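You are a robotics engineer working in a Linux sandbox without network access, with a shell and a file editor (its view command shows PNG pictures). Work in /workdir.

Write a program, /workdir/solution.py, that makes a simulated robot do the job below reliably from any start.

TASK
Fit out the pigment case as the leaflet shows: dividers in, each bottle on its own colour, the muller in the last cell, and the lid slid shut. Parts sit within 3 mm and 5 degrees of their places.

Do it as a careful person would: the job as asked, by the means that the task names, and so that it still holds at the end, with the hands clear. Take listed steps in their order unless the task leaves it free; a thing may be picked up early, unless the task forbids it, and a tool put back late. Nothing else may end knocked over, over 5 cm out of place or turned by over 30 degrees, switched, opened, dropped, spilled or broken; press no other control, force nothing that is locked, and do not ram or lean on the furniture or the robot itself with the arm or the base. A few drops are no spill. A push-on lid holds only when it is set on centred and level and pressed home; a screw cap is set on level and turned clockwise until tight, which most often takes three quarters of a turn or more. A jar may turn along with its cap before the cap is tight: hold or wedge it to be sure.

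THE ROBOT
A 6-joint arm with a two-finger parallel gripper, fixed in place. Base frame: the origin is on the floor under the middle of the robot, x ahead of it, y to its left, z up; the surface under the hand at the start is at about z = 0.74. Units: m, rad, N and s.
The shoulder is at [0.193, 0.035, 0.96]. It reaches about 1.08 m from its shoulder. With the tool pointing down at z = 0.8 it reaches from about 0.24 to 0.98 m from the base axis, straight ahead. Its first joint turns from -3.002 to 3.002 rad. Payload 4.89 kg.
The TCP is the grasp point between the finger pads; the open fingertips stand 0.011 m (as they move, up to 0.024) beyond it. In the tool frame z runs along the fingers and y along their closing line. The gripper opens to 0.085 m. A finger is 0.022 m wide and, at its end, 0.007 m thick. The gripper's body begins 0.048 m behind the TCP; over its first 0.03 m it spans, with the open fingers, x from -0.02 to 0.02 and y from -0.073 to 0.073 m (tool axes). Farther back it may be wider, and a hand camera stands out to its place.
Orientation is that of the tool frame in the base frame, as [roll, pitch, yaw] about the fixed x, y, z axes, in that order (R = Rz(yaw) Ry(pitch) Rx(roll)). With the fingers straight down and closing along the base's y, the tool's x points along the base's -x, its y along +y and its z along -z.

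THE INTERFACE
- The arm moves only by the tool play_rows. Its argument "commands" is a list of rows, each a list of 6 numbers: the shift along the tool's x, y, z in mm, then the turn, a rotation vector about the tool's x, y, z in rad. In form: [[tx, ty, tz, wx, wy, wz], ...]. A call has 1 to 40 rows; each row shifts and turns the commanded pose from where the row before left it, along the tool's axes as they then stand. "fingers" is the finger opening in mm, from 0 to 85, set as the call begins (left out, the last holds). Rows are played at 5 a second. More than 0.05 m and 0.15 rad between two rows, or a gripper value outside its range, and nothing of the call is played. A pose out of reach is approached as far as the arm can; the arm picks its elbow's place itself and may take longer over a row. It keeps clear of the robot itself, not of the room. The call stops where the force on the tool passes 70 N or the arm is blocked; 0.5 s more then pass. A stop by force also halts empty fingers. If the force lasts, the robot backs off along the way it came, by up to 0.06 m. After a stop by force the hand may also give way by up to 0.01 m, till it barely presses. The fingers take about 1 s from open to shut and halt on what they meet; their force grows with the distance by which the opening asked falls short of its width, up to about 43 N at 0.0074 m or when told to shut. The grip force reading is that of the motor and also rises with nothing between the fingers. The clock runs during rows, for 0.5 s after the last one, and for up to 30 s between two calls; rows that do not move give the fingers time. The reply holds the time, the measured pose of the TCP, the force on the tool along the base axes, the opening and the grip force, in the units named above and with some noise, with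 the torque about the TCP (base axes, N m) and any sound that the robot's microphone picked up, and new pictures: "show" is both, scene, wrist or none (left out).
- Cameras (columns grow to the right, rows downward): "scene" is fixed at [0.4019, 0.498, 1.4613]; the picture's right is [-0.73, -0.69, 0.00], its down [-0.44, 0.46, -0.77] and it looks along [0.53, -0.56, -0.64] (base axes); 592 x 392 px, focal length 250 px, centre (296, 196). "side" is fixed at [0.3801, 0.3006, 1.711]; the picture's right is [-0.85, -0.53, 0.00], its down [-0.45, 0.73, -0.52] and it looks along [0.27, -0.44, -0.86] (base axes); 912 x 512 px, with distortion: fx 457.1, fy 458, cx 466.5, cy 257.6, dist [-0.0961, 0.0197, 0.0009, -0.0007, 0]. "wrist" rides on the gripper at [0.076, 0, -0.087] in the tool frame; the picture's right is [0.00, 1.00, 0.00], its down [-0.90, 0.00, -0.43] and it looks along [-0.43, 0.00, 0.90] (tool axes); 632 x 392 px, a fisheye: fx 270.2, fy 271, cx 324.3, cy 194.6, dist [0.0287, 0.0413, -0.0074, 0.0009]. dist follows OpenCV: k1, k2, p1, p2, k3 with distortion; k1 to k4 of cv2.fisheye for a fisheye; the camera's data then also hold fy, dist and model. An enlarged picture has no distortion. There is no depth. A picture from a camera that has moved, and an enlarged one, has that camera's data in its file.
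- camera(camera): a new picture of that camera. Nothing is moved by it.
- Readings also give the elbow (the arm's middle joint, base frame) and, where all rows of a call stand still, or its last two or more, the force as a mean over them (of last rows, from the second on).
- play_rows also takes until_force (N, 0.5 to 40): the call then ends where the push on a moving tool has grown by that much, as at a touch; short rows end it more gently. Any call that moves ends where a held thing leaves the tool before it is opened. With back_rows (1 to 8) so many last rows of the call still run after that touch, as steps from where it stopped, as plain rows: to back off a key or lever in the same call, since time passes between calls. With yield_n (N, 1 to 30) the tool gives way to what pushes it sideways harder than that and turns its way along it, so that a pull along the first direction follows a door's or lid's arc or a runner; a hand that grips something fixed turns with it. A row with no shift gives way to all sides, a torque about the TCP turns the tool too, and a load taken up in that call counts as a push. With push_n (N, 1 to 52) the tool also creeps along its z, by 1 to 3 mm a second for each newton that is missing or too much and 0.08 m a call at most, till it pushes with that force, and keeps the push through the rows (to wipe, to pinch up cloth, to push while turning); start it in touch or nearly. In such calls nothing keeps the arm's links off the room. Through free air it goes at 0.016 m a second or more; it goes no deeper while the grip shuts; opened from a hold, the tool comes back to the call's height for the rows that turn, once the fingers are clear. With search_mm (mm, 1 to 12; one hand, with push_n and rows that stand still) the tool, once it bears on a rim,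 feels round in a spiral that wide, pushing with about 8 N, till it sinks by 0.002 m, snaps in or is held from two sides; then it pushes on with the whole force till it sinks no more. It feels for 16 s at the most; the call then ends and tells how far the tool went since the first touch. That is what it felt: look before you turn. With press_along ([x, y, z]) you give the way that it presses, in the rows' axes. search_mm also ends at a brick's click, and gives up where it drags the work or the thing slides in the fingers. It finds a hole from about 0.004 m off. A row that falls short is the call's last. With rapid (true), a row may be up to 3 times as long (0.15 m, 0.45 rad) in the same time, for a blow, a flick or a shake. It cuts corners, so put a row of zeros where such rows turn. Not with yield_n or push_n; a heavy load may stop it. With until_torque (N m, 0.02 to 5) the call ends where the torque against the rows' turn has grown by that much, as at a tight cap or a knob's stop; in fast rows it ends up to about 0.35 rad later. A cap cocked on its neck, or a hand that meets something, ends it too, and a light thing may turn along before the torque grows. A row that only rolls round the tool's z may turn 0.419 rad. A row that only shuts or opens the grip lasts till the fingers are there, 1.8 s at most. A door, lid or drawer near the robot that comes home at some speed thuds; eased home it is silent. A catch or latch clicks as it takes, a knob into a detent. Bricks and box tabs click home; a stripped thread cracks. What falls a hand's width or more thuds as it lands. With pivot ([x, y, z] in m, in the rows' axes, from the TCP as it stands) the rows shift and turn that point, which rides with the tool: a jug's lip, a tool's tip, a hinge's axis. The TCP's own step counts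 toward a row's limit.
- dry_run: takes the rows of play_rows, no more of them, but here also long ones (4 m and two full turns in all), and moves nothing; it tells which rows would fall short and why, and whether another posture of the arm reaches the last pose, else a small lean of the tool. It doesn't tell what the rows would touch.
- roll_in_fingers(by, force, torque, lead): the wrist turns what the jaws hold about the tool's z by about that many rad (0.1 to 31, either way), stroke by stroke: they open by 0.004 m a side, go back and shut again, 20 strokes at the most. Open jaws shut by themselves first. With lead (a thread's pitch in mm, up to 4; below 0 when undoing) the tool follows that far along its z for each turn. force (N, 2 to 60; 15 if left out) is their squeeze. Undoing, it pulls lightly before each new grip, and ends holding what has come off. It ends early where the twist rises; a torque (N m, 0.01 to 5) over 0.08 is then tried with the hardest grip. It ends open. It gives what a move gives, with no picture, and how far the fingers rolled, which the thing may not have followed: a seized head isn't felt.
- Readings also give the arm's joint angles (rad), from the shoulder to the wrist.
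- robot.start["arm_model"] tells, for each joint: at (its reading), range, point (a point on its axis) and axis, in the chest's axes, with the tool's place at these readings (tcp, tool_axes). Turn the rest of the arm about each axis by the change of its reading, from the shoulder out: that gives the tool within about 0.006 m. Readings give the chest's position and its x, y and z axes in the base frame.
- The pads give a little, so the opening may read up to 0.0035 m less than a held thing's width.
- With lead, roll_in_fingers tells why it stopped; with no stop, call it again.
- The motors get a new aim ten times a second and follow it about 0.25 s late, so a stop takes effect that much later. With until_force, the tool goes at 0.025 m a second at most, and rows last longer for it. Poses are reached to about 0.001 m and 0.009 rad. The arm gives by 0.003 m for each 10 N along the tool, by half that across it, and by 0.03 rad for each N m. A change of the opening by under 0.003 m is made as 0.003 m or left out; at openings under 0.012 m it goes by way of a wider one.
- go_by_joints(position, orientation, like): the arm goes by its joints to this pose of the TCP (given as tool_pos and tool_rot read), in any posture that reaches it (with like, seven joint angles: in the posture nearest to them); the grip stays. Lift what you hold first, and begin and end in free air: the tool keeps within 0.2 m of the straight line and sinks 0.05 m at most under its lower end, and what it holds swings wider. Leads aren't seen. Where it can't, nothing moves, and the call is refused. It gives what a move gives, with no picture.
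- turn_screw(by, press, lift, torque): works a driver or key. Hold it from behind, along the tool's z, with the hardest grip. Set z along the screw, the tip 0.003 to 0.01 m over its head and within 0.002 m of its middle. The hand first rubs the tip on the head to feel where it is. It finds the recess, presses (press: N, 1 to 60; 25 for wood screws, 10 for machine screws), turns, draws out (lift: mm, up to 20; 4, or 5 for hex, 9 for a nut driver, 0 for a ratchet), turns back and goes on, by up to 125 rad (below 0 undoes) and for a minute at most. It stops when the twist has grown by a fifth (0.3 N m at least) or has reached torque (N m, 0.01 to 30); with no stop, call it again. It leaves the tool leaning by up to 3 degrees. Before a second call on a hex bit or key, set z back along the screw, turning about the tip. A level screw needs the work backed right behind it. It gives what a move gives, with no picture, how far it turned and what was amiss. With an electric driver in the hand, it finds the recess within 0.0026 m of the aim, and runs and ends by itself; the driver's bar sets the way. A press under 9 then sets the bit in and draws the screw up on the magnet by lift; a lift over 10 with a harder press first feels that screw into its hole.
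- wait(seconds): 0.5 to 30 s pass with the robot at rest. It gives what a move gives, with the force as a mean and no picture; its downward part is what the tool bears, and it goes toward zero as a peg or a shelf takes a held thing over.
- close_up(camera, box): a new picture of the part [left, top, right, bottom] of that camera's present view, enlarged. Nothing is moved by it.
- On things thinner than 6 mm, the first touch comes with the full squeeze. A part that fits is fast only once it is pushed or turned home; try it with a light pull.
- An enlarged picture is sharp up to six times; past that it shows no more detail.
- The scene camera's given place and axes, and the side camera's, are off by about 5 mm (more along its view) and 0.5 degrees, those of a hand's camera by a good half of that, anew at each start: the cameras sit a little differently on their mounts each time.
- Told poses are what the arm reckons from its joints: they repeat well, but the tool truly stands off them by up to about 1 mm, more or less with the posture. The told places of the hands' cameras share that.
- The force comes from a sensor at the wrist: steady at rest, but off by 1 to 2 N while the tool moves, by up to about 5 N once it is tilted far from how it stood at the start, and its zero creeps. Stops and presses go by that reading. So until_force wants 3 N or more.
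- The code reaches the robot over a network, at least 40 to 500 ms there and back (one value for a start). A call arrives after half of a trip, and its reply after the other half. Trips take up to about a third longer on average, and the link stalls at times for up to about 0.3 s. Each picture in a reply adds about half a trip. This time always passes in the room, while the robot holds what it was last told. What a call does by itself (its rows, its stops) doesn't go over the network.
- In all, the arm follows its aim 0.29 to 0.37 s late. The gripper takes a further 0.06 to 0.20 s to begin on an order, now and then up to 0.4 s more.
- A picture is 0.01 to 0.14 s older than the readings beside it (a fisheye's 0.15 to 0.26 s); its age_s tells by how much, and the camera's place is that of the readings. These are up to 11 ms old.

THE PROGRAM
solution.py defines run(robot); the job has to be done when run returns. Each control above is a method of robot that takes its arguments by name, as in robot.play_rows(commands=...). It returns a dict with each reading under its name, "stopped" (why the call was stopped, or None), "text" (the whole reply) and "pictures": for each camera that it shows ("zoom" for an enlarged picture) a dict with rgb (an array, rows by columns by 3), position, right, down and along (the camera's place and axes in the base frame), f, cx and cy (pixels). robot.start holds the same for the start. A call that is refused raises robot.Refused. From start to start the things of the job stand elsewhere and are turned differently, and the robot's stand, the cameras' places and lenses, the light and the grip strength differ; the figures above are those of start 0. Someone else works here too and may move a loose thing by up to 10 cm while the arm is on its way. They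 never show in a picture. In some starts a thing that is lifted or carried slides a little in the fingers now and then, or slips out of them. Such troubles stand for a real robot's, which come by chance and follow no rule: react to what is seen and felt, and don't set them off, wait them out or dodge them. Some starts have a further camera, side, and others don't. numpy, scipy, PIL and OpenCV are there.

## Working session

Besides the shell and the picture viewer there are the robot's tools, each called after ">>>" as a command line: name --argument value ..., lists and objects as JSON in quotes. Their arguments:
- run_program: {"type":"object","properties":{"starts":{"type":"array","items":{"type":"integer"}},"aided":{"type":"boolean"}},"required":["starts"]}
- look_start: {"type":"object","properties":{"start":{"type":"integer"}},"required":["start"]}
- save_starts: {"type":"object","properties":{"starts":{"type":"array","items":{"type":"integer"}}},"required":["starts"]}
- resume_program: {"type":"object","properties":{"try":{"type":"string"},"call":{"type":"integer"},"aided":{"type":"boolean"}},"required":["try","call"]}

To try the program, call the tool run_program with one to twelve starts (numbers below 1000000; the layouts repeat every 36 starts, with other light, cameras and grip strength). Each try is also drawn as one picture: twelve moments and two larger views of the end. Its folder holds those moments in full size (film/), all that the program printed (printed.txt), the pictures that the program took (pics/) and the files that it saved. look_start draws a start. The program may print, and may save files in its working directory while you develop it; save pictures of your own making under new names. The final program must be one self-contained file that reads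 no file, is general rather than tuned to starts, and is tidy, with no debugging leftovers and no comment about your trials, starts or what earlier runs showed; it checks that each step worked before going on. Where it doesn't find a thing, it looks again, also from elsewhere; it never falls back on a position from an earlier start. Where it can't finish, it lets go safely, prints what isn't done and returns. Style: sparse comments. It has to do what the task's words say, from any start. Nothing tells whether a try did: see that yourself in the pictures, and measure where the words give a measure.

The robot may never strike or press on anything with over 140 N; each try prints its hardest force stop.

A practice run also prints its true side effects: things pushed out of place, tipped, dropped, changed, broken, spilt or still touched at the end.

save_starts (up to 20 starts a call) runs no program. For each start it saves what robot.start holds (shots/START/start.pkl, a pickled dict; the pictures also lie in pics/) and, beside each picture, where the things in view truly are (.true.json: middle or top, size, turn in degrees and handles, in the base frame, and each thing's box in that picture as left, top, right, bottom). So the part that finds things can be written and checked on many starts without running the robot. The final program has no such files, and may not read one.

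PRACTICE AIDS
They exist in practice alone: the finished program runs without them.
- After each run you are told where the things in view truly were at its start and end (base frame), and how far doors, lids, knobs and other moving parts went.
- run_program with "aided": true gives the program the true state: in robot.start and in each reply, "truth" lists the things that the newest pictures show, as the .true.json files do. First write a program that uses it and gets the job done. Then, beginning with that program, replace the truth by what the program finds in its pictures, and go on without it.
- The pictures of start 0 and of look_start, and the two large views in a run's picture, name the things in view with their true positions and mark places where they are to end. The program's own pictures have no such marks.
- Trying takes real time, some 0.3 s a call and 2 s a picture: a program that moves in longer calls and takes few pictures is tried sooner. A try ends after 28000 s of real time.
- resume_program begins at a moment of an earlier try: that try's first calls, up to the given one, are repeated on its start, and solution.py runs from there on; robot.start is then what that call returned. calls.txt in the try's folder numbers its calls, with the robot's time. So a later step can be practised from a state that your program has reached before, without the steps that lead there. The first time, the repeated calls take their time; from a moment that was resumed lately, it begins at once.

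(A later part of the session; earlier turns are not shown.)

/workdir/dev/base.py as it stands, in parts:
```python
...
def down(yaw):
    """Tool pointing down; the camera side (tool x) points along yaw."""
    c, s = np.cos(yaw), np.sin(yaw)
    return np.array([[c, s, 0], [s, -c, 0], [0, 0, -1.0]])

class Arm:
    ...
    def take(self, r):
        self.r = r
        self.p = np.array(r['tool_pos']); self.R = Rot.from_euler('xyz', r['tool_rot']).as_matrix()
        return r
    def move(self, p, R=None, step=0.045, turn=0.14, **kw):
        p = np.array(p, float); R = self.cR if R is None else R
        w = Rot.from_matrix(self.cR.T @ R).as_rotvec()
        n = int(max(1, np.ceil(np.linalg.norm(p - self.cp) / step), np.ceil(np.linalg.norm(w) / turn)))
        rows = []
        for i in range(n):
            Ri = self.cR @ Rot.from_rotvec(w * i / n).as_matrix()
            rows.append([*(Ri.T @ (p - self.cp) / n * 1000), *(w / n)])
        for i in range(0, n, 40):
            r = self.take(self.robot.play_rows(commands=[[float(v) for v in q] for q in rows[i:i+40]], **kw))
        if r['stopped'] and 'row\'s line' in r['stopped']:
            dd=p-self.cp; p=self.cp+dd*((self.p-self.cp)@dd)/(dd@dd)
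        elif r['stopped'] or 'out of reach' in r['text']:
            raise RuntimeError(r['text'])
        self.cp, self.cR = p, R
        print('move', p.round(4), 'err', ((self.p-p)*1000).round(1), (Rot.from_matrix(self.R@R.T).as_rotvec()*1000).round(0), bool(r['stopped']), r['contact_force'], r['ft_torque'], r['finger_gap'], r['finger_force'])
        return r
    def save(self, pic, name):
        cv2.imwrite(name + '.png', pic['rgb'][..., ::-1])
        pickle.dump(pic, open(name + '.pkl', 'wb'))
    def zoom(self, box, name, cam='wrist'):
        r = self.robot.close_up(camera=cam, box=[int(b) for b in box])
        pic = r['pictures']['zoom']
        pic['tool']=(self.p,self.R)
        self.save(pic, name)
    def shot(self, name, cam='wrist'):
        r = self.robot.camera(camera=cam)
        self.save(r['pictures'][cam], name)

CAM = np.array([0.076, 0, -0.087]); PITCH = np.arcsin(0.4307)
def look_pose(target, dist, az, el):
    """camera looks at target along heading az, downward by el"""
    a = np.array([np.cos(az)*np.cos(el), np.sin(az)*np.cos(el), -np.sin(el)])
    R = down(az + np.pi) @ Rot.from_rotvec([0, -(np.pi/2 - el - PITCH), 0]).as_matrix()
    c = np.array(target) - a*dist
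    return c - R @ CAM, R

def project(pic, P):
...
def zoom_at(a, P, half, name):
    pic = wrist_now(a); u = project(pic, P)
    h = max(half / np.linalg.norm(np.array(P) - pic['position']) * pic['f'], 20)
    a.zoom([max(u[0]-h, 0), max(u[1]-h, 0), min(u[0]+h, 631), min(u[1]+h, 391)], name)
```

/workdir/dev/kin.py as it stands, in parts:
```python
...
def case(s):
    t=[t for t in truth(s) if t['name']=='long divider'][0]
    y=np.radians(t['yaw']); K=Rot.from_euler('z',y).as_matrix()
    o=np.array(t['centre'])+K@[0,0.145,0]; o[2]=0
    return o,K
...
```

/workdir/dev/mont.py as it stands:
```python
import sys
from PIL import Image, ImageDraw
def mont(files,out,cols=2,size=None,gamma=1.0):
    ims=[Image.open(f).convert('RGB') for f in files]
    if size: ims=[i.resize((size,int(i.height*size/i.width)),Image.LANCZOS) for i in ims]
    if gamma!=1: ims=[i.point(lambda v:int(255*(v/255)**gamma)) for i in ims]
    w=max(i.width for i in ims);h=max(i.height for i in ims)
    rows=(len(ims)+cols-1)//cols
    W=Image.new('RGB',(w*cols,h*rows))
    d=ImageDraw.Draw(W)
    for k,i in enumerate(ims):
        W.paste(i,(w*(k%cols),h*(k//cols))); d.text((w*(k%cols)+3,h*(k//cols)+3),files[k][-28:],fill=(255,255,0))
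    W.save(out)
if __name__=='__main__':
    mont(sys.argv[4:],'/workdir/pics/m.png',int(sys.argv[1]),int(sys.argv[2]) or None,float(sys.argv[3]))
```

```bash
cd /workdir; head -52 runs/007_start2/printed.txt | sed 's/False.*//; s/move.*err//' | paste - - - ; python3 dev/mont.py 4 480 0.6 runs/007_start2/{rack_long,rack_short,lid_front,white,muller,yellow,g22,g22w}.png
```

```text
 [ 0.3  0.2 -0.4] [ 2.  4. -1.] 	 [ 0.3  0.4 -0.1] [ 1. -0. -1.] 	 [ 0.2  0.4 -0.1] [ 1. -0. -1.] 
 [ 0.3  0.4 -0.1] [ 1. -0. -1.] 	axis 0	 [-0.2  0.4 -0.1] [ 1. -0. -1.] 
 [ 0.  -0.3  0. ] [ 1. -0. -1.] 	 [-0.5 -0.4  0.2] [ 1. -0. -1.] 	 [ 0.   0.2 -0.1] [ 1. -0. -1.] 
 [ 0.5  0.2 -0.2] [ 1. -0. -1.] 	 [ 0.2 -0.3 -0.1] [ 1. -0. -1.] 	 [ 0.7 -0.3  0. ] [ 1. -0. -1.] 
 [-0.1 -0.5 -0.2] [ 1. -0. -1.] 	axis 1	 [-0.2 -0.2  0. ] [ 1. -0. -1.] 
 [-0.3 -0.7  0. ] [ 1. -0. -1.] 	 [ 0.3 -0.3  0. ] [1. 0. 2.] 	 [ 0.2 -1.   0. ] [ 1. -0. -1.] 
 [ 0.2 -0.5  0. ] [ 1. -0. -1.] 	 [0.2 0.  0. ] [ 1. -0. -1.] 	 [ 0.4 -0.2  0. ] [ 1. -0. -1.] 
 [0.4 0.3 0. ] [ 1. -0. -1.] 	axis 2	 [ 0.4  0.3 -0.5] [ 1. -0. -1.] 
 [-0.6  0.   0.2] [ 1. -0. -1.] 	 [-0.6  0.  -0.3] [ 1. -0. -1.] 	 [-0.4  0.   0. ] [ 1. -0. -1.] 
 [-0.4  0.   0.5] [ 1. -0. -1.] 	 [-0.5  0.   0.1] [ 1. -0. -1.] 	 [-0.5  0.   0.5] [ 1. -0. -1.] 
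 [-0.6  0.   0.1] [ 1. -0. -1.] 	down	 [-0.4  0.1  0.7] [ 1. -0. -1.] 
 [-0.5  0.   0.7] [ 1. -0. -1.] 	 [-0.4  0.   0. ] [ 1. -0. -1.] 	 [-0.5  0.1  0.5] [ 1. -0. -1.] 
 [-0.1 -0.1  0.7] [ 1. -0. -1.] 	 [-0.3  0.   0.7] [ 1. -0. -1.] 	 [-0.3  0.   0.4] [ 1. -0. -1.] 
 [-0.3 -0.1 -0.1] [ 1. -0. -1.] 	turn	 [-0.3 -0.1 -0.3] [-2.  0. -4.] 
 [-0.3 -0.1 -0.5] [1. 4. 3.] 	 [-0.3  0.  -0.2] [-3.  2. -1.] 	 [-0.3  0.  -0.3] [-6.  2. -4.] 
 [-0.3  0.  -0.2] [-3.  2. -1.] 	 [-0.3  0.  -0.3] [-0.  2.  2.] 	 [-0.3  0.  -0.3] [3. 2. 5.] 
 [ 0.  -0.9  0.1] [-2. -2. -2.] 	 [ 0.1 -0.3  0.2] [-4. -2. -2.] 	 [ 0.1 -0.1  0.3] [-1.  0. -2.] 
 [-0.1 -0.1  0.4] [ 1. -4. -2.] 		
```

View /workdir/pics/m.png

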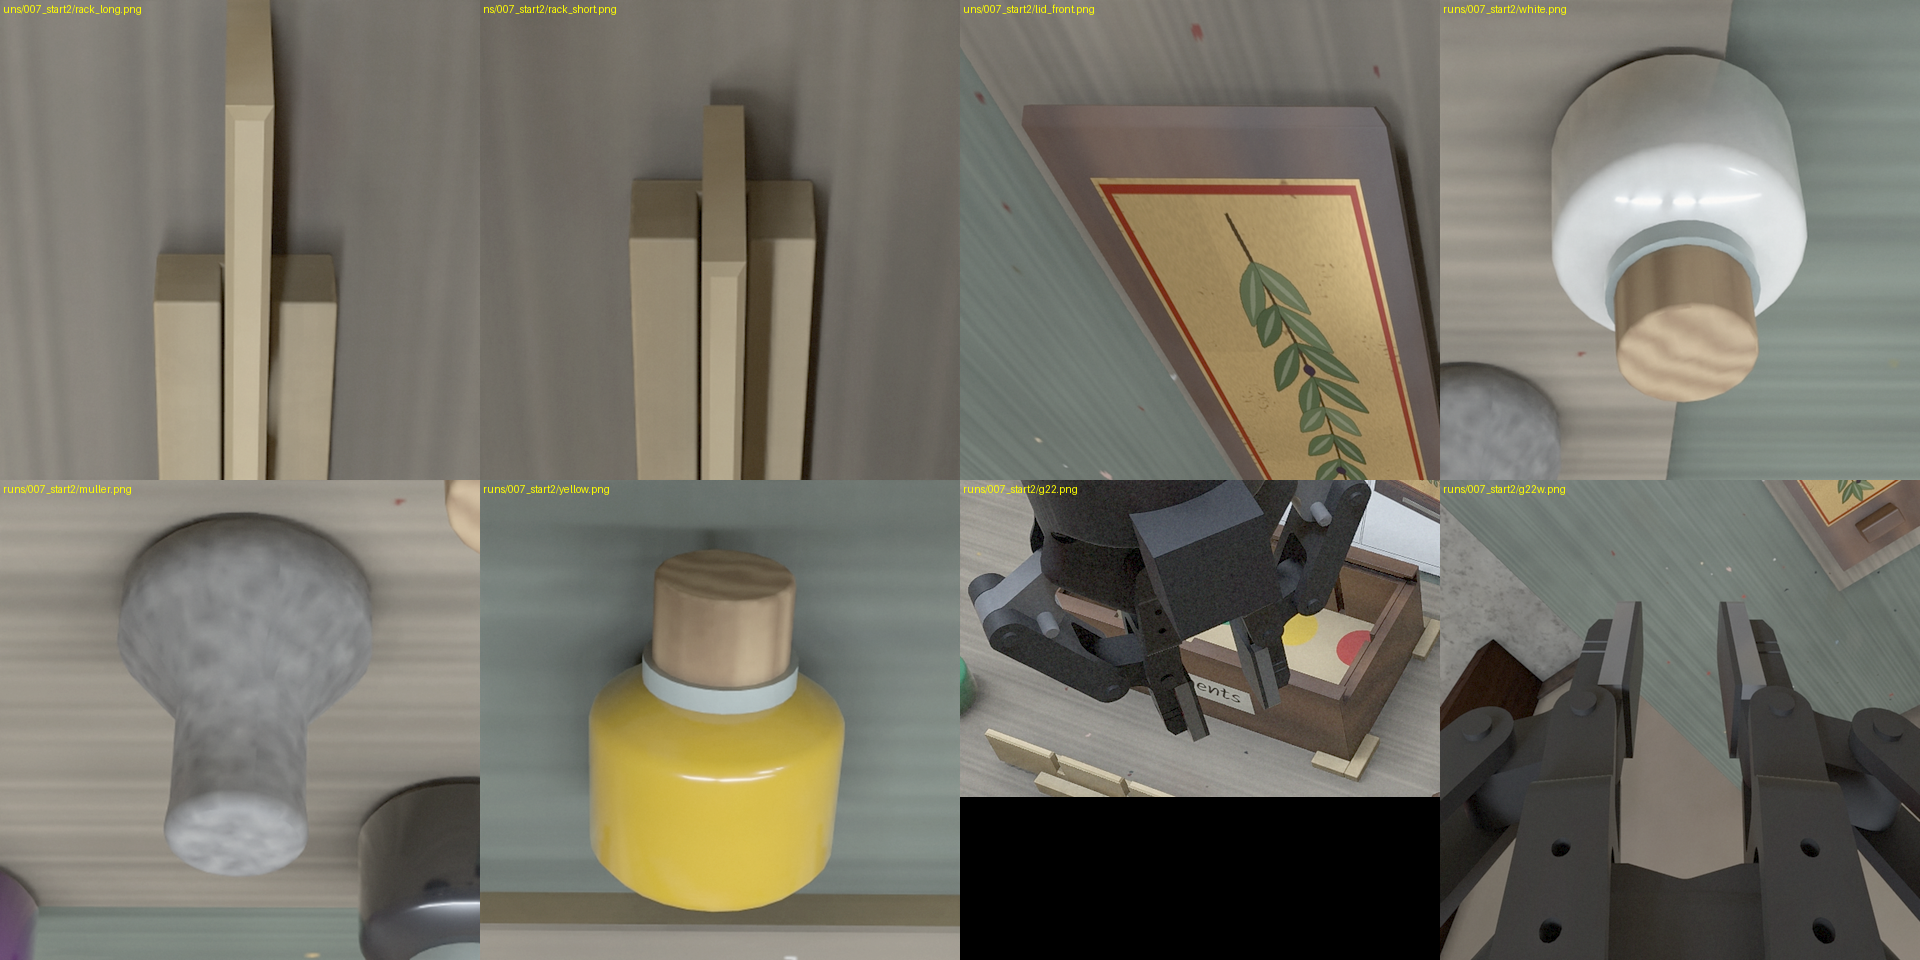

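```bash
cd /workdir; cat > dev/cal0.py <<'E'
import sys; sys.path.insert(0,'/workdir/dev')
from base import *
from kin import case
from scipy.optimize import least_squares
from scipy.ndimage import map_coordinates
o,K=case(2)
def load(n): return pickle.load(open(n,'rb'))
def corr(pic,h):
    p=dict(pic); A=np.array([pic['right'],pic['down'],pic['along']]).T
    p['position']=pic['position']+A@h[:3]; A=A@Rot.from_rotvec(h[3:6]).as_matrix()
    p['right'],p['down'],p['along']=A.T; p['cx']=pic['cx']-.5; p['cy']=pic['cy']-.5; p['f']=pic['f']*(1+h[6])
    if 'fy' in p: p['fy']=pic['fy']*(1+h[6])
    return p
def W(x,P): return (np.array(P)@Rot.from_euler('z',x[3]).as_matrix().T+x[:3])@K.T+o
if __name__=='__main__':
    pics=[load(f'runs/007_start2/cz{i}.pkl') for i in range(7)]
    cells=[(-1.5,.5),(-.5,.5),(.5,.5),(1.5,.5),(-1.5,-.5),(-.5,-.5),(.5,-.5)]
    th=np.linspace(0,2*np.pi,48,endpoint=False)
    def pts(x,dth=0):
        return np.concatenate([np.stack([c[0]*x[11]+x[13]*np.cos(th+dth),c[1]*x[12]+x[13]*np.sin(th+dth),0*th+0.758],1) for c in cells])
    x=np.zeros(14); x[11:]=[0.053,0.053,0.0165]
    for it,rad in enumerate([16,10,5,3,3]):
        obs=[]
        for pic in pics:
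            c=corr(pic,x[4:11]); P=pts(x); u=project(c,W(x,P)); t=project(c,W(x,pts(x,.01)))-u
            n=np.stack([t[:,1],-t[:,0]],1); n/=np.linalg.norm(n,axis=1)[:,None]
            cam=K.T@(c['position']-o); top=P+(cam-P)*((0.828-P[:,2])/(cam[2]-P[:,2]))[:,None]
            vis=(abs(top[:,0])<0.099)&(abs(top[:,1])<0.046)
            s=np.arange(-rad,rad+.1,.25); q=u[:,None]+n[:,None]*s[None,:,None]
            im=cv2.GaussianBlur(pic['rgb'].astype(np.float32),(0,0),1)
            v=cv2.remap(im,q[...,0].astype(np.float32),q[...,1].astype(np.float32),cv2.INTER_CUBIC)
            g=np.linalg.norm(v[:,4:]-v[:,:-4],axis=2); k=g.argmax(1)
            obs.append((u+n*s[k+2][:,None],n,vis))
        def res(x): return np.concatenate([((project(corr(p,x[4:11]),W(x,pts(x)))-m)*n).sum(1)[v] for p,(m,n,v) in zip(pics,obs)])
        r=least_squares(res,x,loss='soft_l1',f_scale=.5,x_scale=1e-3); x=r.x
        print((x*1000).round(2),np.median(abs(r.fun)),len(r.fun))
    print('sd',(np.sqrt(np.diag(np.linalg.inv(r.jac.T@r.jac)))*1000*.3).round(2))
    for p,(m,n,v) in zip(pics,obs):
        e=((project(corr(p,x[4:11]),W(x,pts(x)))-m)*n).sum(1)[v]; print(p['f'],v.sum(),np.linalg.lstsq(n[v],e,rcond=None)[0].round(2))
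    np.save('dev/cal2.npy',x)
E
python3 dev/cal0.py
```

```text
[ 8.100e-01 -3.200e-01  2.610e+00 -1.325e+01 -3.000e-02  3.480e+00
 -3.540e+00  4.830e+00 -5.130e+00  8.780e+00 -5.110e+00  5.431e+01
  5.426e+01  1.742e+01] 0.36876906885745947 1942
[ 0.82 -0.36  2.47 -9.89 -0.31  2.52 -0.87  2.94 -3.48  5.42 -8.19 53.92
 53.76 17.28] 0.28096551144926385 1932
[ 0.85 -0.37  2.34 -8.79 -0.42  1.14 -0.45 -1.69 -2.89  4.59 -8.99 53.86
 53.68 17.25] 0.26121938121254346 1936
[ 0.85 -0.39  2.37 -9.2  -0.45  1.09 -0.39 -1.77 -2.85  5.07 -8.69 53.83
 53.68 17.25] 0.2515863027126709 1936
[ 8.500e-01 -3.900e-01  2.350e+00 -1.009e+01 -3.500e-01  1.060e+00
 -5.000e-02 -1.590e+00 -3.400e+00  5.830e+00 -8.680e+00  5.376e+01
  5.362e+01  1.723e+01] 0.25066740537221016 1936
sd [0.01 0.01 0.06 1.59 0.16 0.18 0.82 0.37 0.85 1.35 0.84 0.17 0.17 0.05]
453.7 267 [-0.15 -0.69]
455.3 309 [-0.16  0.36]
449.9 336 [0.14 0.14]
545.6 132 [0.17 0.49]
542.2 234 [-0.14 -0.34]
456.2 322 [0.04 0.12]
449.9 336 [0.06 0.25]
```

```bash
cd /workdir; python3 - <<'E'
s=open('dev/base.py').read()
s=s.replace("        for i in range(0, n, 40):","        if 'until_force' not in kw: rows+=[[0]*6]*3\n        for i in range(0, len(rows), 40):")
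open('dev/base.py','w').write(s)
E
cat > dev/e1.py <<'E'
def run(robot):
    a = Arm(robot)
    d=np.radians
    t=[t for t in robot.start['truth'] if t['name']=='long divider'][0]
    C=np.array(t['centre'])+[0.145,0,0]; C[2]=0.758
    a.move(C+[-0.1,0,0.25], down(np.pi))
    V=[(180,0,0.06,0,.17),(180,0,0.06,0.07,.2),(180,0,0.06,-0.07,.2),(180,0,0.04,0,.3),(180,25,0.02,0,.2),(180,-20,0.06,0,.2),(90,0,0,-.06,.17),(90,0,0.05,-.06,.13),(90,0,-0.05,-.06,.13),(90,25,0,-.06,.2),(20,0,-.06,0,.17),(20,0,-.06,0,.11),(180,0,0.06,0,.11),(270,0,0,.06,.17),(270,20,0,.03,.2)]
    for i,(yaw,tilt,x,y,z) in enumerate(V):
        R=down(d(yaw))@Rot.from_rotvec([0,-d(tilt),0]).as_matrix()
        a.move(C+[x,y,z],R)
        zoom_at(a,C+[0,0,0.04],0.135,f'cz{i}')
    a.move(C+[-0.1,0,0.25], down(np.pi))
    a.move(*look_pose(C+[0,-0.07,0.07],0.24,d(90),d(30)))
    zoom_at(a,C+[0,-0.114,0.055],0.07,'open')
    zoom_at(a,C+[0.05,-0.114,0.06],0.02,'open1')
    a.move(C+[-0.1,0,0.25], down(np.pi))
    L=C+[-0.12,-0.29,0.008]
    for i,(yaw,x,y,z) in enumerate([(180,0.06,0,.15),(180,-0.05,0,.15),(90,0,0.0,.15)]):
        a.move(L+[x,y,z],down(d(yaw)))
        zoom_at(a,L,0.13,f'lid{i}')
    for g in (0,22,44,85):
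        a.move(a.cp,fingers=g); a.move(a.cp); a.shot(f'f{g}')
E
cat dev/base.py dev/e1.py > solution.py
```

```text
(no output)
```

>>> run_program --starts '[4,8]' --aided true

```text
start 4: the program ran to its end; ended at 89 s after 54 calls; force stops 0; side effects: none; picture: runs/008_start4/film.png
truly, at the start (base frame, m): long divider middle [0.554, -0.17, 0.772], turned -90.0 degrees; short divider middle [0.779, -0.515, 0.772], turned -90.0 degrees; short divider middle [0.729, -0.515, 0.772], turned -90.0 degrees; short divider middle [0.679, -0.515, 0.772], turned -90.0 degrees; ultramarine bottle middle [0.604, 0.012, 0.778], turned -159.0 degrees; malachite bottle middle [0.644, 0.143, 0.778], turned 177.0 degrees; yellow ochre bottle middle [0.538, -0.024, 0.778], turned -4.0 degrees; cinnabar bottle middle [0.488, -0.233, 0.771], turned -135.0 degrees; vine black bottle middle [0.512, 0.103, 0.778], turned -35.0 degrees; chalk white bottle middle [0.794, 0.194, 0.778], turned 152.0 degrees; violet earth bottle middle [0.759, 0.085, 0.778], turned -90.0 degrees; stone muller middle [0.449, 0.195, 0.757], turned -58.0 degrees; sliding lid middle [0.579, -0.46, 0.773], turned -90.0 degrees
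truly, at the end (base frame, m): long divider middle [0.554, -0.17, 0.772], turned -90.0 degrees; short divider middle [0.779, -0.515, 0.772], turned -90.0 degrees; short divider middle [0.729, -0.515, 0.772], turned -90.0 degrees; short divider middle [0.679, -0.515, 0.772], turned -90.0 degrees; ultramarine bottle middle [0.604, 0.012, 0.778], turned -159.0 degrees; malachite bottle middle [0.644, 0.143, 0.778], turned 177.0 degrees; yellow ochre bottle middle [0.538, -0.024, 0.778], turned -4.0 degrees; cinnabar bottle middle [0.488, -0.233, 0.771], turned -135.0 degrees; vine black bottle middle [0.512, 0.103, 0.778], turned -35.0 degrees; chalk white bottle middle [0.794, 0.194, 0.778], turned 152.0 degrees; violet earth bottle middle [0.759, 0.085, 0.778], turned -90.0 degrees; stone muller middle [0.449, 0.195, 0.757], turned -58.0 degrees; sliding lid middle [0.579, -0.46, 0.773], turned -90.0 degrees; pigment case work board middle [0.659, -0.2, 0.752], turned -90.0 degrees; pigment case middle [0.699, -0.17, 0.79], turned -90.0 degrees; pigment case leaflet middle [0.919, -0.2, 0.873], turned -90.0 degrees
 0.1, -0.1] [-0.02, -0.04, 0.0] 0.0852 0.1
move [ 0.649 -0.23   0.888] err [-0.2 -0.3 -0.3] [-2.  2.  1.] False [0.0, -0.4, -0.4] [0.07, 0.02, 0.01] 0.0852 0.1
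move [ 0.699 -0.23   0.958] err [-0.7 -0.1  0. ] [ 1. -0.  1.] False [0.6, -1.0, -0.7] [0.09, 0.08, -0.04] 0.0852 0.1
move [ 0.639 -0.17   0.928] err [ 0.2 -0.3 -0.2] [ 1. -3.  2.] False [-0.2, -0.3, -0.1] [0.05, -0.04, 0.01] 0.0852 0.1
move [ 0.639 -0.17   0.868] err [-0.9 -0.8 -0.3] [ 1. -3.  2.] False [0.0, -0.1, 0.2] [0.02, 0.01, 0.01] 0.0852 0.0
move [ 0.759 -0.17   0.868] err [-0.1 -0.4  0. ] [-2.  4. -2.] False [-0.5, -0.1, -0.2] [0.0, -0.07, 0.0] 0.0852 0.0
move [ 0.699 -0.11   0.928] err [-0.3 -1.1  0. ] [-0. -4. -2.] False [0.2, -0.5, -0.4] [0.07, 0.03, 0.0] 0.0852 0.0
move [ 0.699 -0.14   0.958] err [-0.1 -1.   0.4] [ 2. -1. -0.] False [-0.6, 0.6, 0.2] [-0.1, -0.06, -0.04] 0.0852 0.0
move [ 0.599 -0.17   1.008] err [ 0.3 -0.7 -0.4] [-2.  2.  1.] False [-0.1, 0.1, -0.2] [-0.01, 0.0, 0.0] 0.0852 0.1
move [ 0.699  -0.3359  0.9193] err [-0.8 -0.4 -0.8] [ 0.  5. -4.] False [-1.1, 1.1, 1.5] [-0.28, -0.1, -0.09] 0.0852 0.1
move [ 0.599 -0.17   1.008] err [-0.7 -0.9  0.1] [1. 2. 3.] False [0.1, -0.4, 0.2] [0.05, 0.01, -0.01] 0.0852 0.0
move [ 0.639 -0.46   0.916] err [-0.3 -0.5  0. ] [1. 2. 3.] False [-0.2, 0.1, -0.1] [-0.02, -0.01, 0.01] 0.0852 0.0
move [ 0.529 -0.46   0.916] err [-0.7 -0.  -0.1] [1. 2. 3.] False [-0.3, -0.2, 0.1] [0.05, -0.02, -0.01] 0.0852 0.1
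move [ 0.579 -0.46   0.916] err [-0.8 -0.2  0.5] [-0.  4.  0.] False [-0.5, 0.0, -0.2] [-0.01, -0.07, 0.01] 0.0852 0.1
move [ 0.579 -0.46   0.916] err [-0.8 -0.2  0.6] [-0.  4.  0.] False [-0.5, -0.3, 0.1] [0.02, -0.06, 0.01] 0.0 31.5
move [ 0.579 -0.46   0.916] err [-0.8 -0.2  0.6] [-0.  4.  0.] False [-0.5, -0.2, 0.1] [0.01, -0.06, 0.02] 0.0 30.8
move [ 0.579 -0.46   0.916] err [-0.8 -0.2  0.6] [-0.  4.  0.] False [-0.4, -0.1, 0.2] [0.0, -0.05, 0.02] 0.022 0.1
move [ 0.579 -0.46   0.916] err [-0.8 -0.2  0.6] [-0.  4.  0.] False [-0.5, -0.2, 0.3] [0.0, -0.06, 0.02] 0.022 0.1
move [ 0.579 -0.46   0.916] err [-0.8 -0.2  0.6] [-0.  4.  0.] False [-0.5, -0.2, 0.0] [0.02, -0.06, 0.01] 0.044 0.0
move [ 0.579 -0.46   0.916] err [-0.8 -0.2  0.6] [-0.  4.  0.] False [-0.5, -0.2, 0.0] [0.02, -0.06, 0.02] 0.044 0.1
move [ 0.579 -0.46   0.916] err [-0.8 -0.2  0.6] [-0.  4.  0.] False [-0.5, 0.0, 0.0] [-0.01, -0.06, 0.02] 0.0852 0.0
move [ 0.579 -0.46   0.916] err [-0.8 -0.2  0.6] [-0.  4.  0.] False [-0.5, -0.4, 0.0] [0.04, -0.06, 0.01] 0.0852 0.0

start 8: the program ran to its end; ended at 107 s after 54 calls; force stops 0; side effects: none; picture: runs/008_start8/film.png
truly, at the start (base frame, m): long divider middle [0.554, -0.12, 0.772], turned -90.0 degrees; short divider middle [0.779, -0.465, 0.772], turned -90.0 degrees; short divider middle [0.729, -0.465, 0.772], turned -90.0 degrees; short divider middle [0.679, -0.465, 0.772], turned -90.0 degrees; ultramarine bottle middle [0.519, 0.132, 0.778], turned -19.0 degrees; malachite bottle middle [0.604, 0.111, 0.778], turned -103.0 degrees; yellow ochre bottle middle [0.692, 0.301, 0.761], turned -15.0 degrees; cinnabar bottle middle [0.549, 0.049, 0.778], turned -87.0 degrees; vine black bottle middle [0.83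, 0.238, 0.771], turned 117.0 degrees; chalk white bottle middle [0.568, 0.229, 0.778], turned 61.0 degrees; violet earth bottle middle [0.795, 0.162, 0.778], turned -155.0 degrees; stone muller middle [0.691, 0.155, 0.778], turned -143.0 degrees; sliding lid middle [0.579, -0.41, 0.773], turned -90.0 degrees
truly, at the end (base frame, m): long divider middle [0.554, -0.12, 0.772], turned -90.0 degrees; short divider middle [0.779, -0.465, 0.772], turned -90.0 degrees; short divider middle [0.729, -0.465, 0.772], turned -90.0 degrees; short divider middle [0.679, -0.465, 0.772], turned -90.0 degrees; ultramarine bottle middle [0.519, 0.132, 0.778], turned -19.0 degrees; malachite bottle middle [0.604, 0.111, 0.778], turned -103.0 degrees; yellow ochre bottle middle [0.692, 0.301, 0.761], turned -15.0 degrees; cinnabar bottle middle [0.549, 0.049, 0.778], turned -87.0 degrees; vine black bottle middle [0.83, 0.238, 0.771], turned 117.0 degrees; chalk white bottle middle [0.568, 0.229, 0.778], turned 61.0 degrees; violet earth bottle middle [0.795, 0.162, 0.778], turned -155.0 degrees; stone muller middle [0.691, 0.155, 0.778], turned -143.0 degrees; sliding lid middle [0.579, -0.41, 0.773], turned -90.0 degrees; pigment case work board middle [0.659, -0.15, 0.752], turned -90.0 degrees; pigment case middle [0.699, -0.12, 0.79], turned -90.0 degrees; pigment case leaflet middle [0.919, -0.15, 0.873], turned -90.0 degrees
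-0.5, 0.1, 0.1] [-0.02, -0.07, 0.0] 0.0853 0.0
move [ 0.649 -0.18   0.888] err [-0.9 -0.2 -0.8] [ 2. -2.  0.] False [0.3, -0.3, 0.1] [0.04, 0.04, -0.01] 0.0853 0.1
move [ 0.699 -0.18   0.958] err [-0.3 -0.3 -0.4] [-2.  1.  1.] False [-0.6, 0.9, 0.0] [-0.12, -0.09, 0.01] 0.0853 0.1
move [ 0.639 -0.12   0.928] err [-0.8 -0.5 -0.9] [-5. -2. -2.] False [0.4, -0.3, -0.1] [0.03, 0.06, 0.01] 0.0853 0.1
move [ 0.639 -0.12   0.868] err [-0.9 -0.4 -1. ] [-5. -2. -2.] False [0.0, -0.3, 0.4] [0.03, 0.01, 0.01] 0.0853 0.1
move [ 0.759 -0.12   0.868] err [-0.3 -0.6 -0.9] [-2. -4.  3.] False [0.0, -0.4, -0.3] [0.04, 0.0, 0.0] 0.0853 0.1
move [ 0.699 -0.06   0.928] err [-0.2 -0.6 -1.3] [-5. -0.  2.] False [0.0, -0.3, -0.2] [0.04, 0.01, -0.01] 0.0853 0.1
move [ 0.699 -0.09   0.958] err [ 0.2 -0.4 -0.8] [-5. -0.  2.] False [1.3, -0.9, -0.5] [0.14, 0.19, 0.06] 0.0853 0.0
move [ 0.599 -0.12   1.008] err [-0.8 -0.5 -0.8] [-6. -2. -0.] False [0.6, -0.4, 0.1] [0.06, 0.07, 0.0] 0.0853 0.0
move [ 0.699  -0.2859  0.9193] err [-0.8 -0.5 -1. ] [-2.  3. -3.] False [1.7, -1.7, -0.4] [0.25, 0.22, 0.13] 0.0853 0.0
move [ 0.599 -0.12   1.008] err [-0.3 -0.4 -1.2] [-6.  2. -2.] False [0.1, -0.7, 0.5] [0.1, 0.01, 0.0] 0.0853 0.1
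move [ 0.639 -0.41   0.916] err [-1.4 -0.2 -0.3] [-6.  0. -2.] False [0.4, 0.3, 0.1] [-0.04, 0.06, -0.01] 0.0853 0.0
move [ 0.529 -0.41   0.916] err [-1.1 -0.2 -0.1] [-6. -2. -2.] False [0.5, 0.1, 0.2] [-0.02, 0.08, -0.01] 0.0853 0.0
move [ 0.579 -0.41   0.916] err [-1.4 -0.4  0. ] [ 0.  2. -4.] False [0.0, 0.1, 0.0] [-0.03, 0.01, 0.01] 0.0853 0.0
move [ 0.579 -0.41   0.916] err [-1.4 -0.4  0.1] [ 0.  2. -4.] False [-0.3, 0.0, -0.2] [0.0, -0.03, 0.0] 0.0 16.0
move [ 0.579 -0.41   0.916] err [-1.4 -0.4  0. ] [ 0.  2. -4.] False [-0.3, 0.0, -0.1] [-0.01, -0.04, 0.0] 0.0 16.2
move [ 0.579 -0.41   0.916] err [-1.4 -0.4  0. ] [ 0.  2. -4.] False [-0.3, -0.2, -0.1] [0.02, -0.04, -0.01] 0.0219 0.0
move [ 0.579 -0.41   0.916] err [-1.4 -0.4  0. ] [ 0.  2. -4.] False [-0.3, 0.1, 0.0] [-0.02, -0.03, 0.01] 0.0219 0.1
move [ 0.579 -0.41   0.916] err [-1.4 -0.4  0. ] [ 0.  2. -4.] False [-0.3, -0.4, 0.1] [0.06, -0.04, 0.0] 0.044 0.1
move [ 0.579 -0.41   0.916] err [-1.4 -0.4  0.1] [ 0.  2. -4.] False [-0.3, -0.1, 0.0] [0.02, -0.04, 0.01] 0.044 0.1
move [ 0.579 -0.41   0.916] err [-1.4 -0.4  0.1] [ 0.  2. -4.] False [-0.3, 0.2, 0.0] [-0.03, -0.05, 0.0] 0.0853 0.0
move [ 0.579 -0.41   0.916] err [-1.4 -0.4  0.1] [ 0.  2. -4.] False [0.0, 0.1, -0.2] [-0.02, 0.01, -0.01] 0.0853 0.0
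```

```bash
cd /workdir; cat > dev/cal1.py <<'E'
import sys; sys.path.insert(0,'/workdir/dev')
import cal0
from cal0 import *
def calib(s,run,idx,free_f=False,verbose=True):
    cal0.o,cal0.K=o,K=case(s)
    pics=[load(f'runs/{run}/cz{i}.pkl') for i in idx]
    cells=[(-1.5,.5),(-.5,.5),(.5,.5),(1.5,.5),(-1.5,-.5),(-.5,-.5),(.5,-.5)]
    th=np.linspace(0,2*np.pi,48,endpoint=False)
    def pts(x,dth=0):
        return np.concatenate([np.stack([c[0]*x[11]+x[13]*np.cos(th+dth),c[1]*x[12]+x[13]*np.sin(th+dth),0*th+0.758],1) for c in cells])
    x=np.zeros(14); x[11:]=[0.053,0.053,0.017]
    for it,rad in enumerate([14,8,4,3]):
        obs=[]
        for pic in pics:
            c=corr(pic,x[4:11]); P=pts(x); u=project(c,W(x,P)); t=project(c,W(x,pts(x,.01)))-u
            n=np.stack([t[:,1],-t[:,0]],1); n/=np.linalg.norm(n,axis=1)[:,None]
            cam=K.T@(c['position']-o); top=P+(cam-P)*((0.828-P[:,2])/(cam[2]-P[:,2]))[:,None]
            vis=(abs(top[:,0])<0.099)&(abs(top[:,1])<0.046)
            s=np.arange(-rad,rad+.1,.25); q=u[:,None]+n[:,None]*s[None,:,None]
            im=cv2.GaussianBlur(pic['rgb'].astype(np.float32),(0,0),1)
            v=cv2.remap(im,q[...,0].astype(np.float32),q[...,1].astype(np.float32),cv2.INTER_CUBIC)
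            g=np.linalg.norm(v[:,4:]-v[:,:-4],axis=2); k=g.argmax(1)
            obs.append((u+n*s[k+2][:,None],n,vis&(g.max(1)>4)))
        def res(x): return np.concatenate([((project(corr(p,x[4:11]),W(x,pts(x)))-m)*n).sum(1)[v] for p,(m,n,v) in zip(pics,obs)])
        fr=[i for i in range(14) if free_f or i not in (10,11,12)]
        def full(y): z=x.copy(); z[fr]=y; return z
        r=least_squares(lambda y:res(full(y)),x[fr],loss='cauchy',f_scale=1,x_scale=1e-3); x=full(r.x)
    np.set_printoptions(suppress=True,linewidth=200)
    print((x*1000).round(2),np.median(abs(r.fun)).round(2),len(r.fun))
    if verbose:
      print([ (np.linalg.lstsq(n[v&k],e[v&k],rcond=None)[0]*np.linalg.norm(p['position']-o-[0,0,.758])/p['f']*1000).round(2).tolist() for p,(m,n,v) in zip(pics,obs) for e in [((project(corr(p,x[4:11]),W(x,pts(x)))-m)*n).sum(1)] for k in [abs(e)<2]])
    return x
if __name__=='__main__':
  for s in (4,8):
    calib(s,f'008_start{s}',range(15),True,False)
    x=calib(s,f'008_start{s}',range(15)); np.save(f'dev/cal{s}.npy',x)
    calib(s,f'008_start{s}',[1,2,7,10,12],False,False)
    calib(s,f'008_start{s}',[1,2,3,6,12,13],False,False)
E
python3 dev/cal1.py
```

```text
[-0.62  0.36  2.16  0.61 -0.67  0.41  0.03  5.91  2.48 -1.13 -1.57 53.01 52.96 17.02] 0.24 4874
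[-0.63  0.36  2.14  0.59 -0.67  0.5  -0.22  6.35  2.55 -1.21  0.   53.   53.   17.02] 0.24 4875
[[-0.13, -0.08], [-0.19, -0.09], [-0.0, -0.13], [0.1, 0.0], [-0.03, 0.08], [0.06, 0.07], [0.19, 0.08], [0.13, -0.09], [-0.02, -0.03], [0.08, 0.06], [-0.21, 0.07], [0.01, -0.25], [-0.04, 0.24], [0.02, 0.17], [0.05, -0.1]]
[ -0.59   0.29  51.59   1.07  -0.6   22.09 -44.75   7.88   2.01  -1.83   0.    53.    53.    17.02] 0.23 1674
[ -0.67   0.36  13.74   0.94  -0.75   5.77 -10.67   7.17   3.01  -1.32   0.    53.    53.    17.03] 0.24 2011
[-1.57  0.15  2.76 -2.49 -0.79 -2.76 -1.02  2.28 -2.91 -5.78 -2.56 52.96 52.92 17.01] 0.27 4880
[-1.57  0.15  2.63 -2.44 -0.83 -2.6  -1.56  2.96 -2.7  -5.85  0.   53.   53.   17.03] 0.27 4882
[[0.07, 0.22], [-0.08, 0.68], [0.09, -0.32], [-0.11, -0.06], [0.2, -0.08], [-0.05, 0.12], [-0.26, 0.05], [-0.01, -0.19], [-0.7, -0.41], [0.51, 0.35], [0.38, -0.09], [-0.61, -0.09], [0.2, 0.24], [-0.31, -0.24], [0.33, -0.09]]
[  -1.4     0.43 -116.      5.22   -0.59  -54.37  105.03   -1.     -1.09  -12.87    0.     53.     53.     17.03] 0.23 1644
[ -1.58  -0.02  20.29   3.82  -0.77   5.37 -17.56   4.25  -1.1  -11.63   0.    53.    53.    17.04] 0.24 2016
```

```bash
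cd /workdir; cat > dev/cal2.py <<'E'
import sys; sys.path.insert(0,'/workdir/dev')
import cal0
from cal0 import *
def draw(pic,x,lines,name,sc=2,gamma=.55):
    c=corr(pic,x[4:11]); im=(255*(pic['rgb']/255.)**gamma).astype(np.uint8)[...,::-1]
    im=cv2.resize(im,None,fx=sc,fy=sc,interpolation=cv2.INTER_CUBIC)
    for L in lines:
        u=(project(c,W(x,np.array(L)))+.5)*sc-.5
        cv2.polylines(im,[(u*16).astype(np.int32)],False,(0,255,0),1,cv2.LINE_AA,4)
    cv2.imwrite(name,im)
def ortho(pic,x,org,a,b,ra,rb,res,name,gamma=.55,grid=0.005):
    c=corr(pic,x[4:11]); A,B=np.meshgrid(np.arange(*ra,res),np.arange(rb[1],rb[0],-res))
    P=np.array(org)+A[...,None]*np.array(a)+B[...,None]*np.array(b)
    u=project(c,W(x,P)).astype(np.float32)
    im=cv2.remap((255*(pic['rgb']/255.)**gamma).astype(np.uint8)[...,::-1].copy(),u[...,0],u[...,1],cv2.INTER_CUBIC)
    for t in np.arange(np.ceil(ra[0]/grid),ra[1]/grid)*grid:
        i=int(round((t-ra[0])/res)); im[::6,i%im.shape[1]]=(0,255,255); cv2.putText(im,f'{t*1000:.0f}',(i+1,10),0,.35,(0,255,255))
    for t in np.arange(np.ceil(rb[0]/grid),rb[1]/grid)*grid:
        i=int(round((rb[1]-t)/res)); im[i%im.shape[0],::6]=(0,255,255); cv2.putText(im,f'{t*1000:.0f}',(0,i-1),0,.35,(0,255,255))
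    cv2.imwrite(name,im)
if __name__=='__main__':
    cal0.o,cal0.K=case(4); x=np.load('dev/cal4.npy'); x[2]-=0.002
    L=lambda n:load(f'runs/008_start4/{n}.pkl')
    ortho(L('open1'),x,[0.1145,0,0],[0,1,0],[0,0,1],(0.035,0.066),(0.808,0.832),0.00005,'pics/a.png',grid=0.002)
    ortho(L('cz12'),x,[0,0,0.828],[1,0,0],[0,1,0],(-0.12,0.004),(-0.066,0.03),0.0002,'pics/b.png',grid=0.01)
    ortho(L('open'),x,[0,0,0.816],[1,0,0],[0,1,0],(0.09,0.121),(-0.012,0.012),0.00005,'pics/c.png',grid=0.002)
    ortho(L('lid0'),x,[0.29,-0.12,0.766],[1,0,0],[0,1,0],(-0.124,0.124),(-0.07,0.07),0.0004,'pics/d.png',grid=0.02)
    ortho(L('lid1'),x,[0.29,-0.12,0.766],[1,0,0],[0,1,0],(-0.124,0.124),(-0.07,0.07),0.0004,'pics/e.png',grid=0.02)
    ortho(L('lid2'),x,[0.29,-0.12,0.786],[1,0,0],[0,1,0],(0,0.124),(-0.04,0.04),0.0002,'pics/f.png',grid=0.01)
E
python3 dev/cal2.py; python3 dev/mont.py 3 0 1 pics/{a,b,c,d,e,f}.png
```

```text
(no output)
```

View /workdir/pics/m.png

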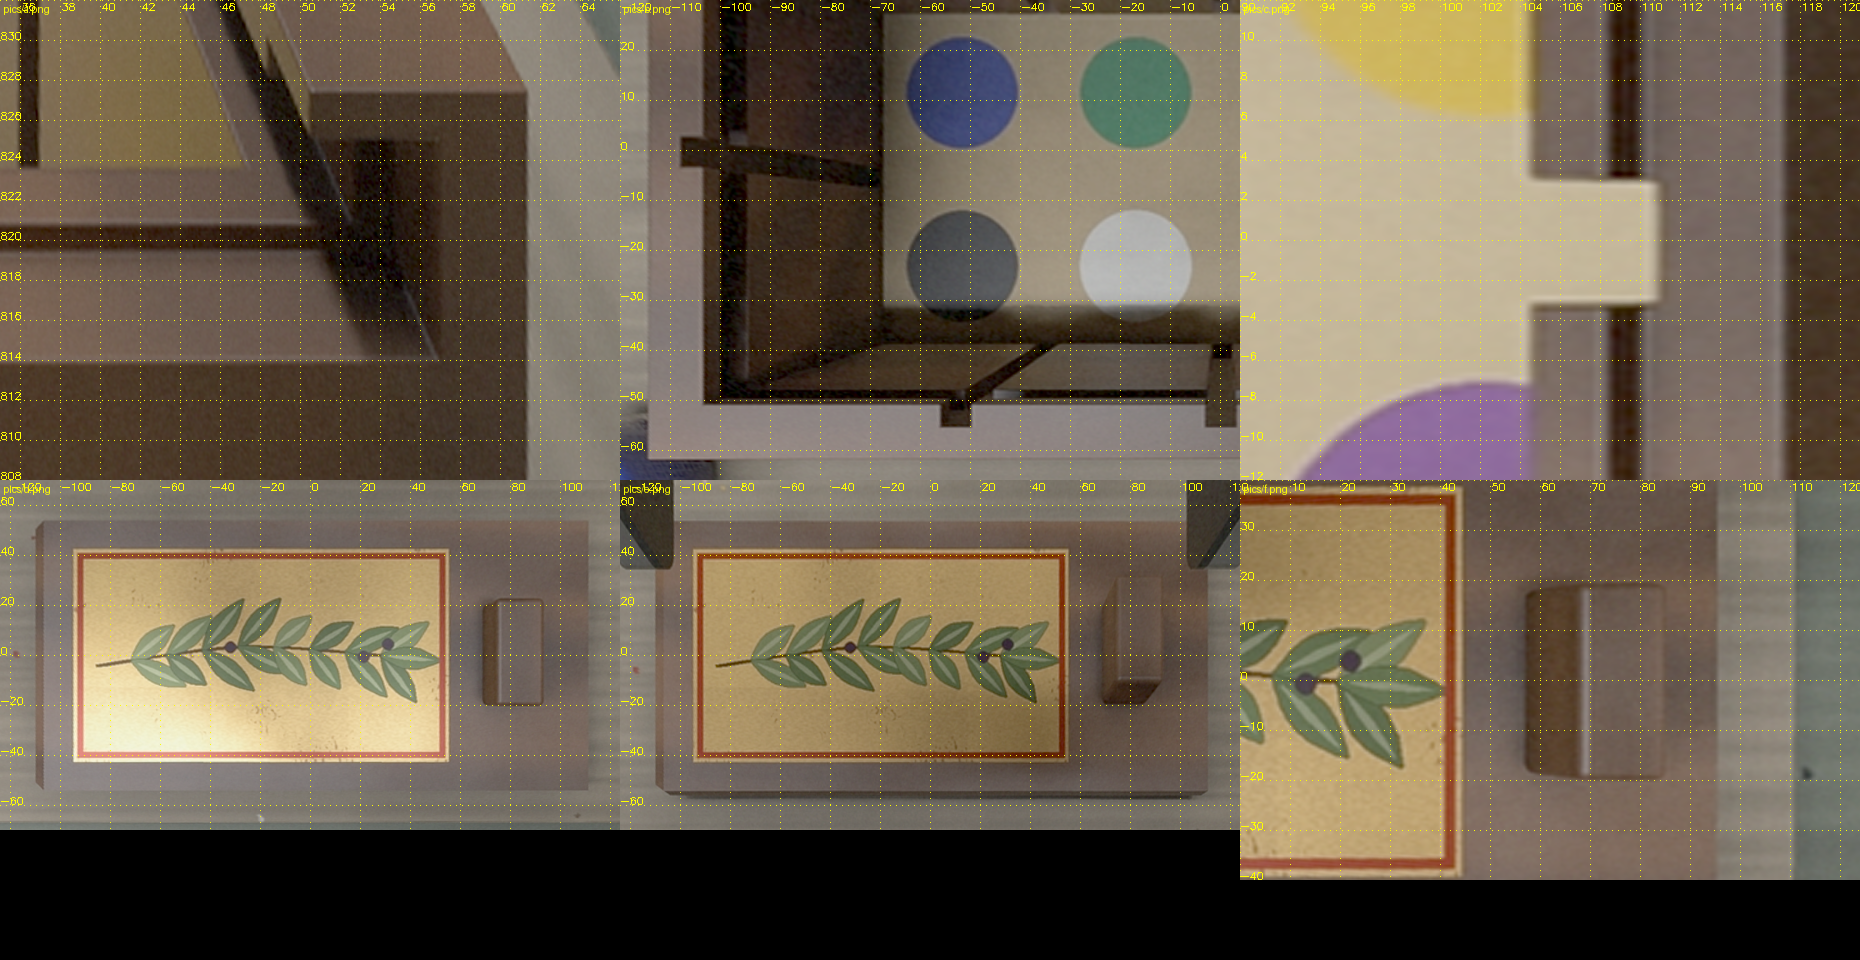

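```bash
cd /workdir; sed -i "s/        print('move', \(.*\))$/        print('move', \1, file=LOG, flush=True)/" dev/base.py; echo "LOG=open('log.txt','w') if __name__!='base' else None" >> dev/base.py
cat > dev/e1.py <<'E'
def run(robot):
    a = Arm(robot)
    d=np.radians
    rng=np.random.default_rng(0)
    P=np.array([0.7,-0.17,0.95]); R=down(d(200))
    a.move(P,R)
    def step(p,Q,n,z):
        w=Rot.from_matrix(a.cR.T@Q).as_rotvec(); rows=[]
        for i in range(n):
            Ri=a.cR@Rot.from_rotvec(w*i/n).as_matrix(); rows.append([float(v) for v in [*(Ri.T@(p-a.cp)/n*1000),*(w/n)]])
        a.take(robot.play_rows(commands=rows+[[0]*6]*z)); a.cp,a.cR=p,Q
        return np.r_[a.p-p,Rot.from_matrix(a.R@Q.T).as_rotvec()]*1000
    for (t,w,n,z) in [(.0015,.015,1,0),(.003,.03,1,0),(.003,.03,1,3),(.006,.06,1,0),(.02,.14,1,0),(.003,.03,6,0),(.003,0,1,0),(0,.03,1,0)]:
        E=[]
        for k in range(10):
            u=rng.normal(size=3);u/=np.linalg.norm(u);v=rng.normal(size=3);v/=np.linalg.norm(v)
            step(P-u*t,Rot.from_rotvec(-v*w).as_matrix()@R,n,z)
            e=step(P,R,n,z); E.append(np.r_[e,u,v])
        E=np.array(E); m=E[:,:6].mean(0); D=E[:,:6]-m
        print(t,w,n,z,m.round(1),D.std(0).round(2),(D[:,:3]*E[:,6:9]).sum(1).round(1),(D[:,3:]*E[:,9:]).sum(1).round(0),file=LOG,flush=True)
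    T={t['name']:np.array(t['centre']) for t in robot.start['truth']}
    a.move([0.55,0.1,1.0],down(d(180)))
    for nm,key in (('yellow ochre bottle','y'),('stone muller','m')):
        for i,(az,el) in enumerate([(0,85),(0,45),(-60,35),(70,45)]):
            C=T[nm]
            t=np.array([np.cos(d(az))*np.cos(d(el)),np.sin(d(az))*np.cos(d(el)),-np.sin(d(el))])
            _,Q=look_pose(C,.25,d(az),d(el-15))
            a.move(a.cp*[1,1,0]+[0,0,1.0])
            a.move(C-t*.25-Q@CAM,Q)
            zoom_at(a,C,0.045,f'{key}{i}')
    a.move([0.55,0.1,1.1],down(d(180)))
    a.move([0.6,-0.2,1.25],down(d(180)))
    a.shot('high')
    sc=robot.start['pictures']['side']
    P=np.array([0.55,-0.2,1.2]); v=P-sc['position']; v/=np.linalg.norm(v)
    for k,yaw in enumerate((90,180,270)):
        a.move(P,down(d(yaw)),fingers=22)
        for cam in ('scene','side'):
            sc=robot.start['pictures'][cam]
            u=project(sc,P+[0,0,0.06]); h=0.13*sc['f']/np.linalg.norm(P-sc['position']); H,W=sc['rgb'].shape[:2]
            try: a.zoom([max(0,u[0]-h),max(0,u[1]-h),min(W,u[0]+h),min(H,u[1]+h)],f'g{cam}{k}',cam)
            except Exception as e: print(e)
E
cat dev/base.py dev/e1.py > solution.py
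```

```text
(no output)
```

>>> run_program --starts '[4]' --aided true

```text
start 4: the program ran to its end; ended at 279 s after 198 calls; force stops 0; side effects: none; picture: runs/009_start4/film.png
truly, at the start (base frame, m): long divider middle [0.554, -0.17, 0.772], turned -90.0 degrees; short divider middle [0.779, -0.515, 0.772], turned -90.0 degrees; short divider middle [0.729, -0.515, 0.772], turned -90.0 degrees; short divider middle [0.679, -0.515, 0.772], turned -90.0 degrees; ultramarine bottle middle [0.604, 0.012, 0.778], turned -159.0 degrees; malachite bottle middle [0.644, 0.143, 0.778], turned 177.0 degrees; yellow ochre bottle middle [0.538, -0.024, 0.778], turned -4.0 degrees; cinnabar bottle middle [0.488, -0.233, 0.771], turned -135.0 degrees; vine black bottle middle [0.512, 0.103, 0.778], turned -35.0 degrees; chalk white bottle middle [0.794, 0.194, 0.778], turned 152.0 degrees; violet earth bottle middle [0.759, 0.085, 0.778], turned -90.0 degrees; stone muller middle [0.449, 0.195, 0.757], turned -58.0 degrees; sliding lid middle [0.579, -0.46, 0.773], turned -90.0 degrees
truly, at the end (base frame, m): long divider middle [0.554, -0.17, 0.772], turned -90.0 degrees; short divider middle [0.779, -0.515, 0.772], turned -90.0 degrees; short divider middle [0.729, -0.515, 0.772], turned -90.0 degrees; short divider middle [0.679, -0.515, 0.772], turned -90.0 degrees; ultramarine bottle middle [0.604, 0.012, 0.778], turned -159.0 degrees; malachite bottle middle [0.644, 0.143, 0.778], turned 177.0 degrees; yellow ochre bottle middle [0.538, -0.024, 0.778], turned -4.0 degrees; cinnabar bottle middle [0.488, -0.233, 0.771], turned -135.0 degrees; vine black bottle middle [0.512, 0.103, 0.778], turned -35.0 degrees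; chalk white bottle middle [0.794, 0.194, 0.778], turned 152.0 degrees; violet earth bottle middle [0.759, 0.085, 0.778], turned -90.0 degrees; stone muller middle [0.449, 0.195, 0.757], turned -58.0 degrees; sliding lid middle [0.579, -0.46, 0.773], turned -90.0 degrees; pigment case middle [0.699, -0.17, 0.79], turned -90.0 degrees
```

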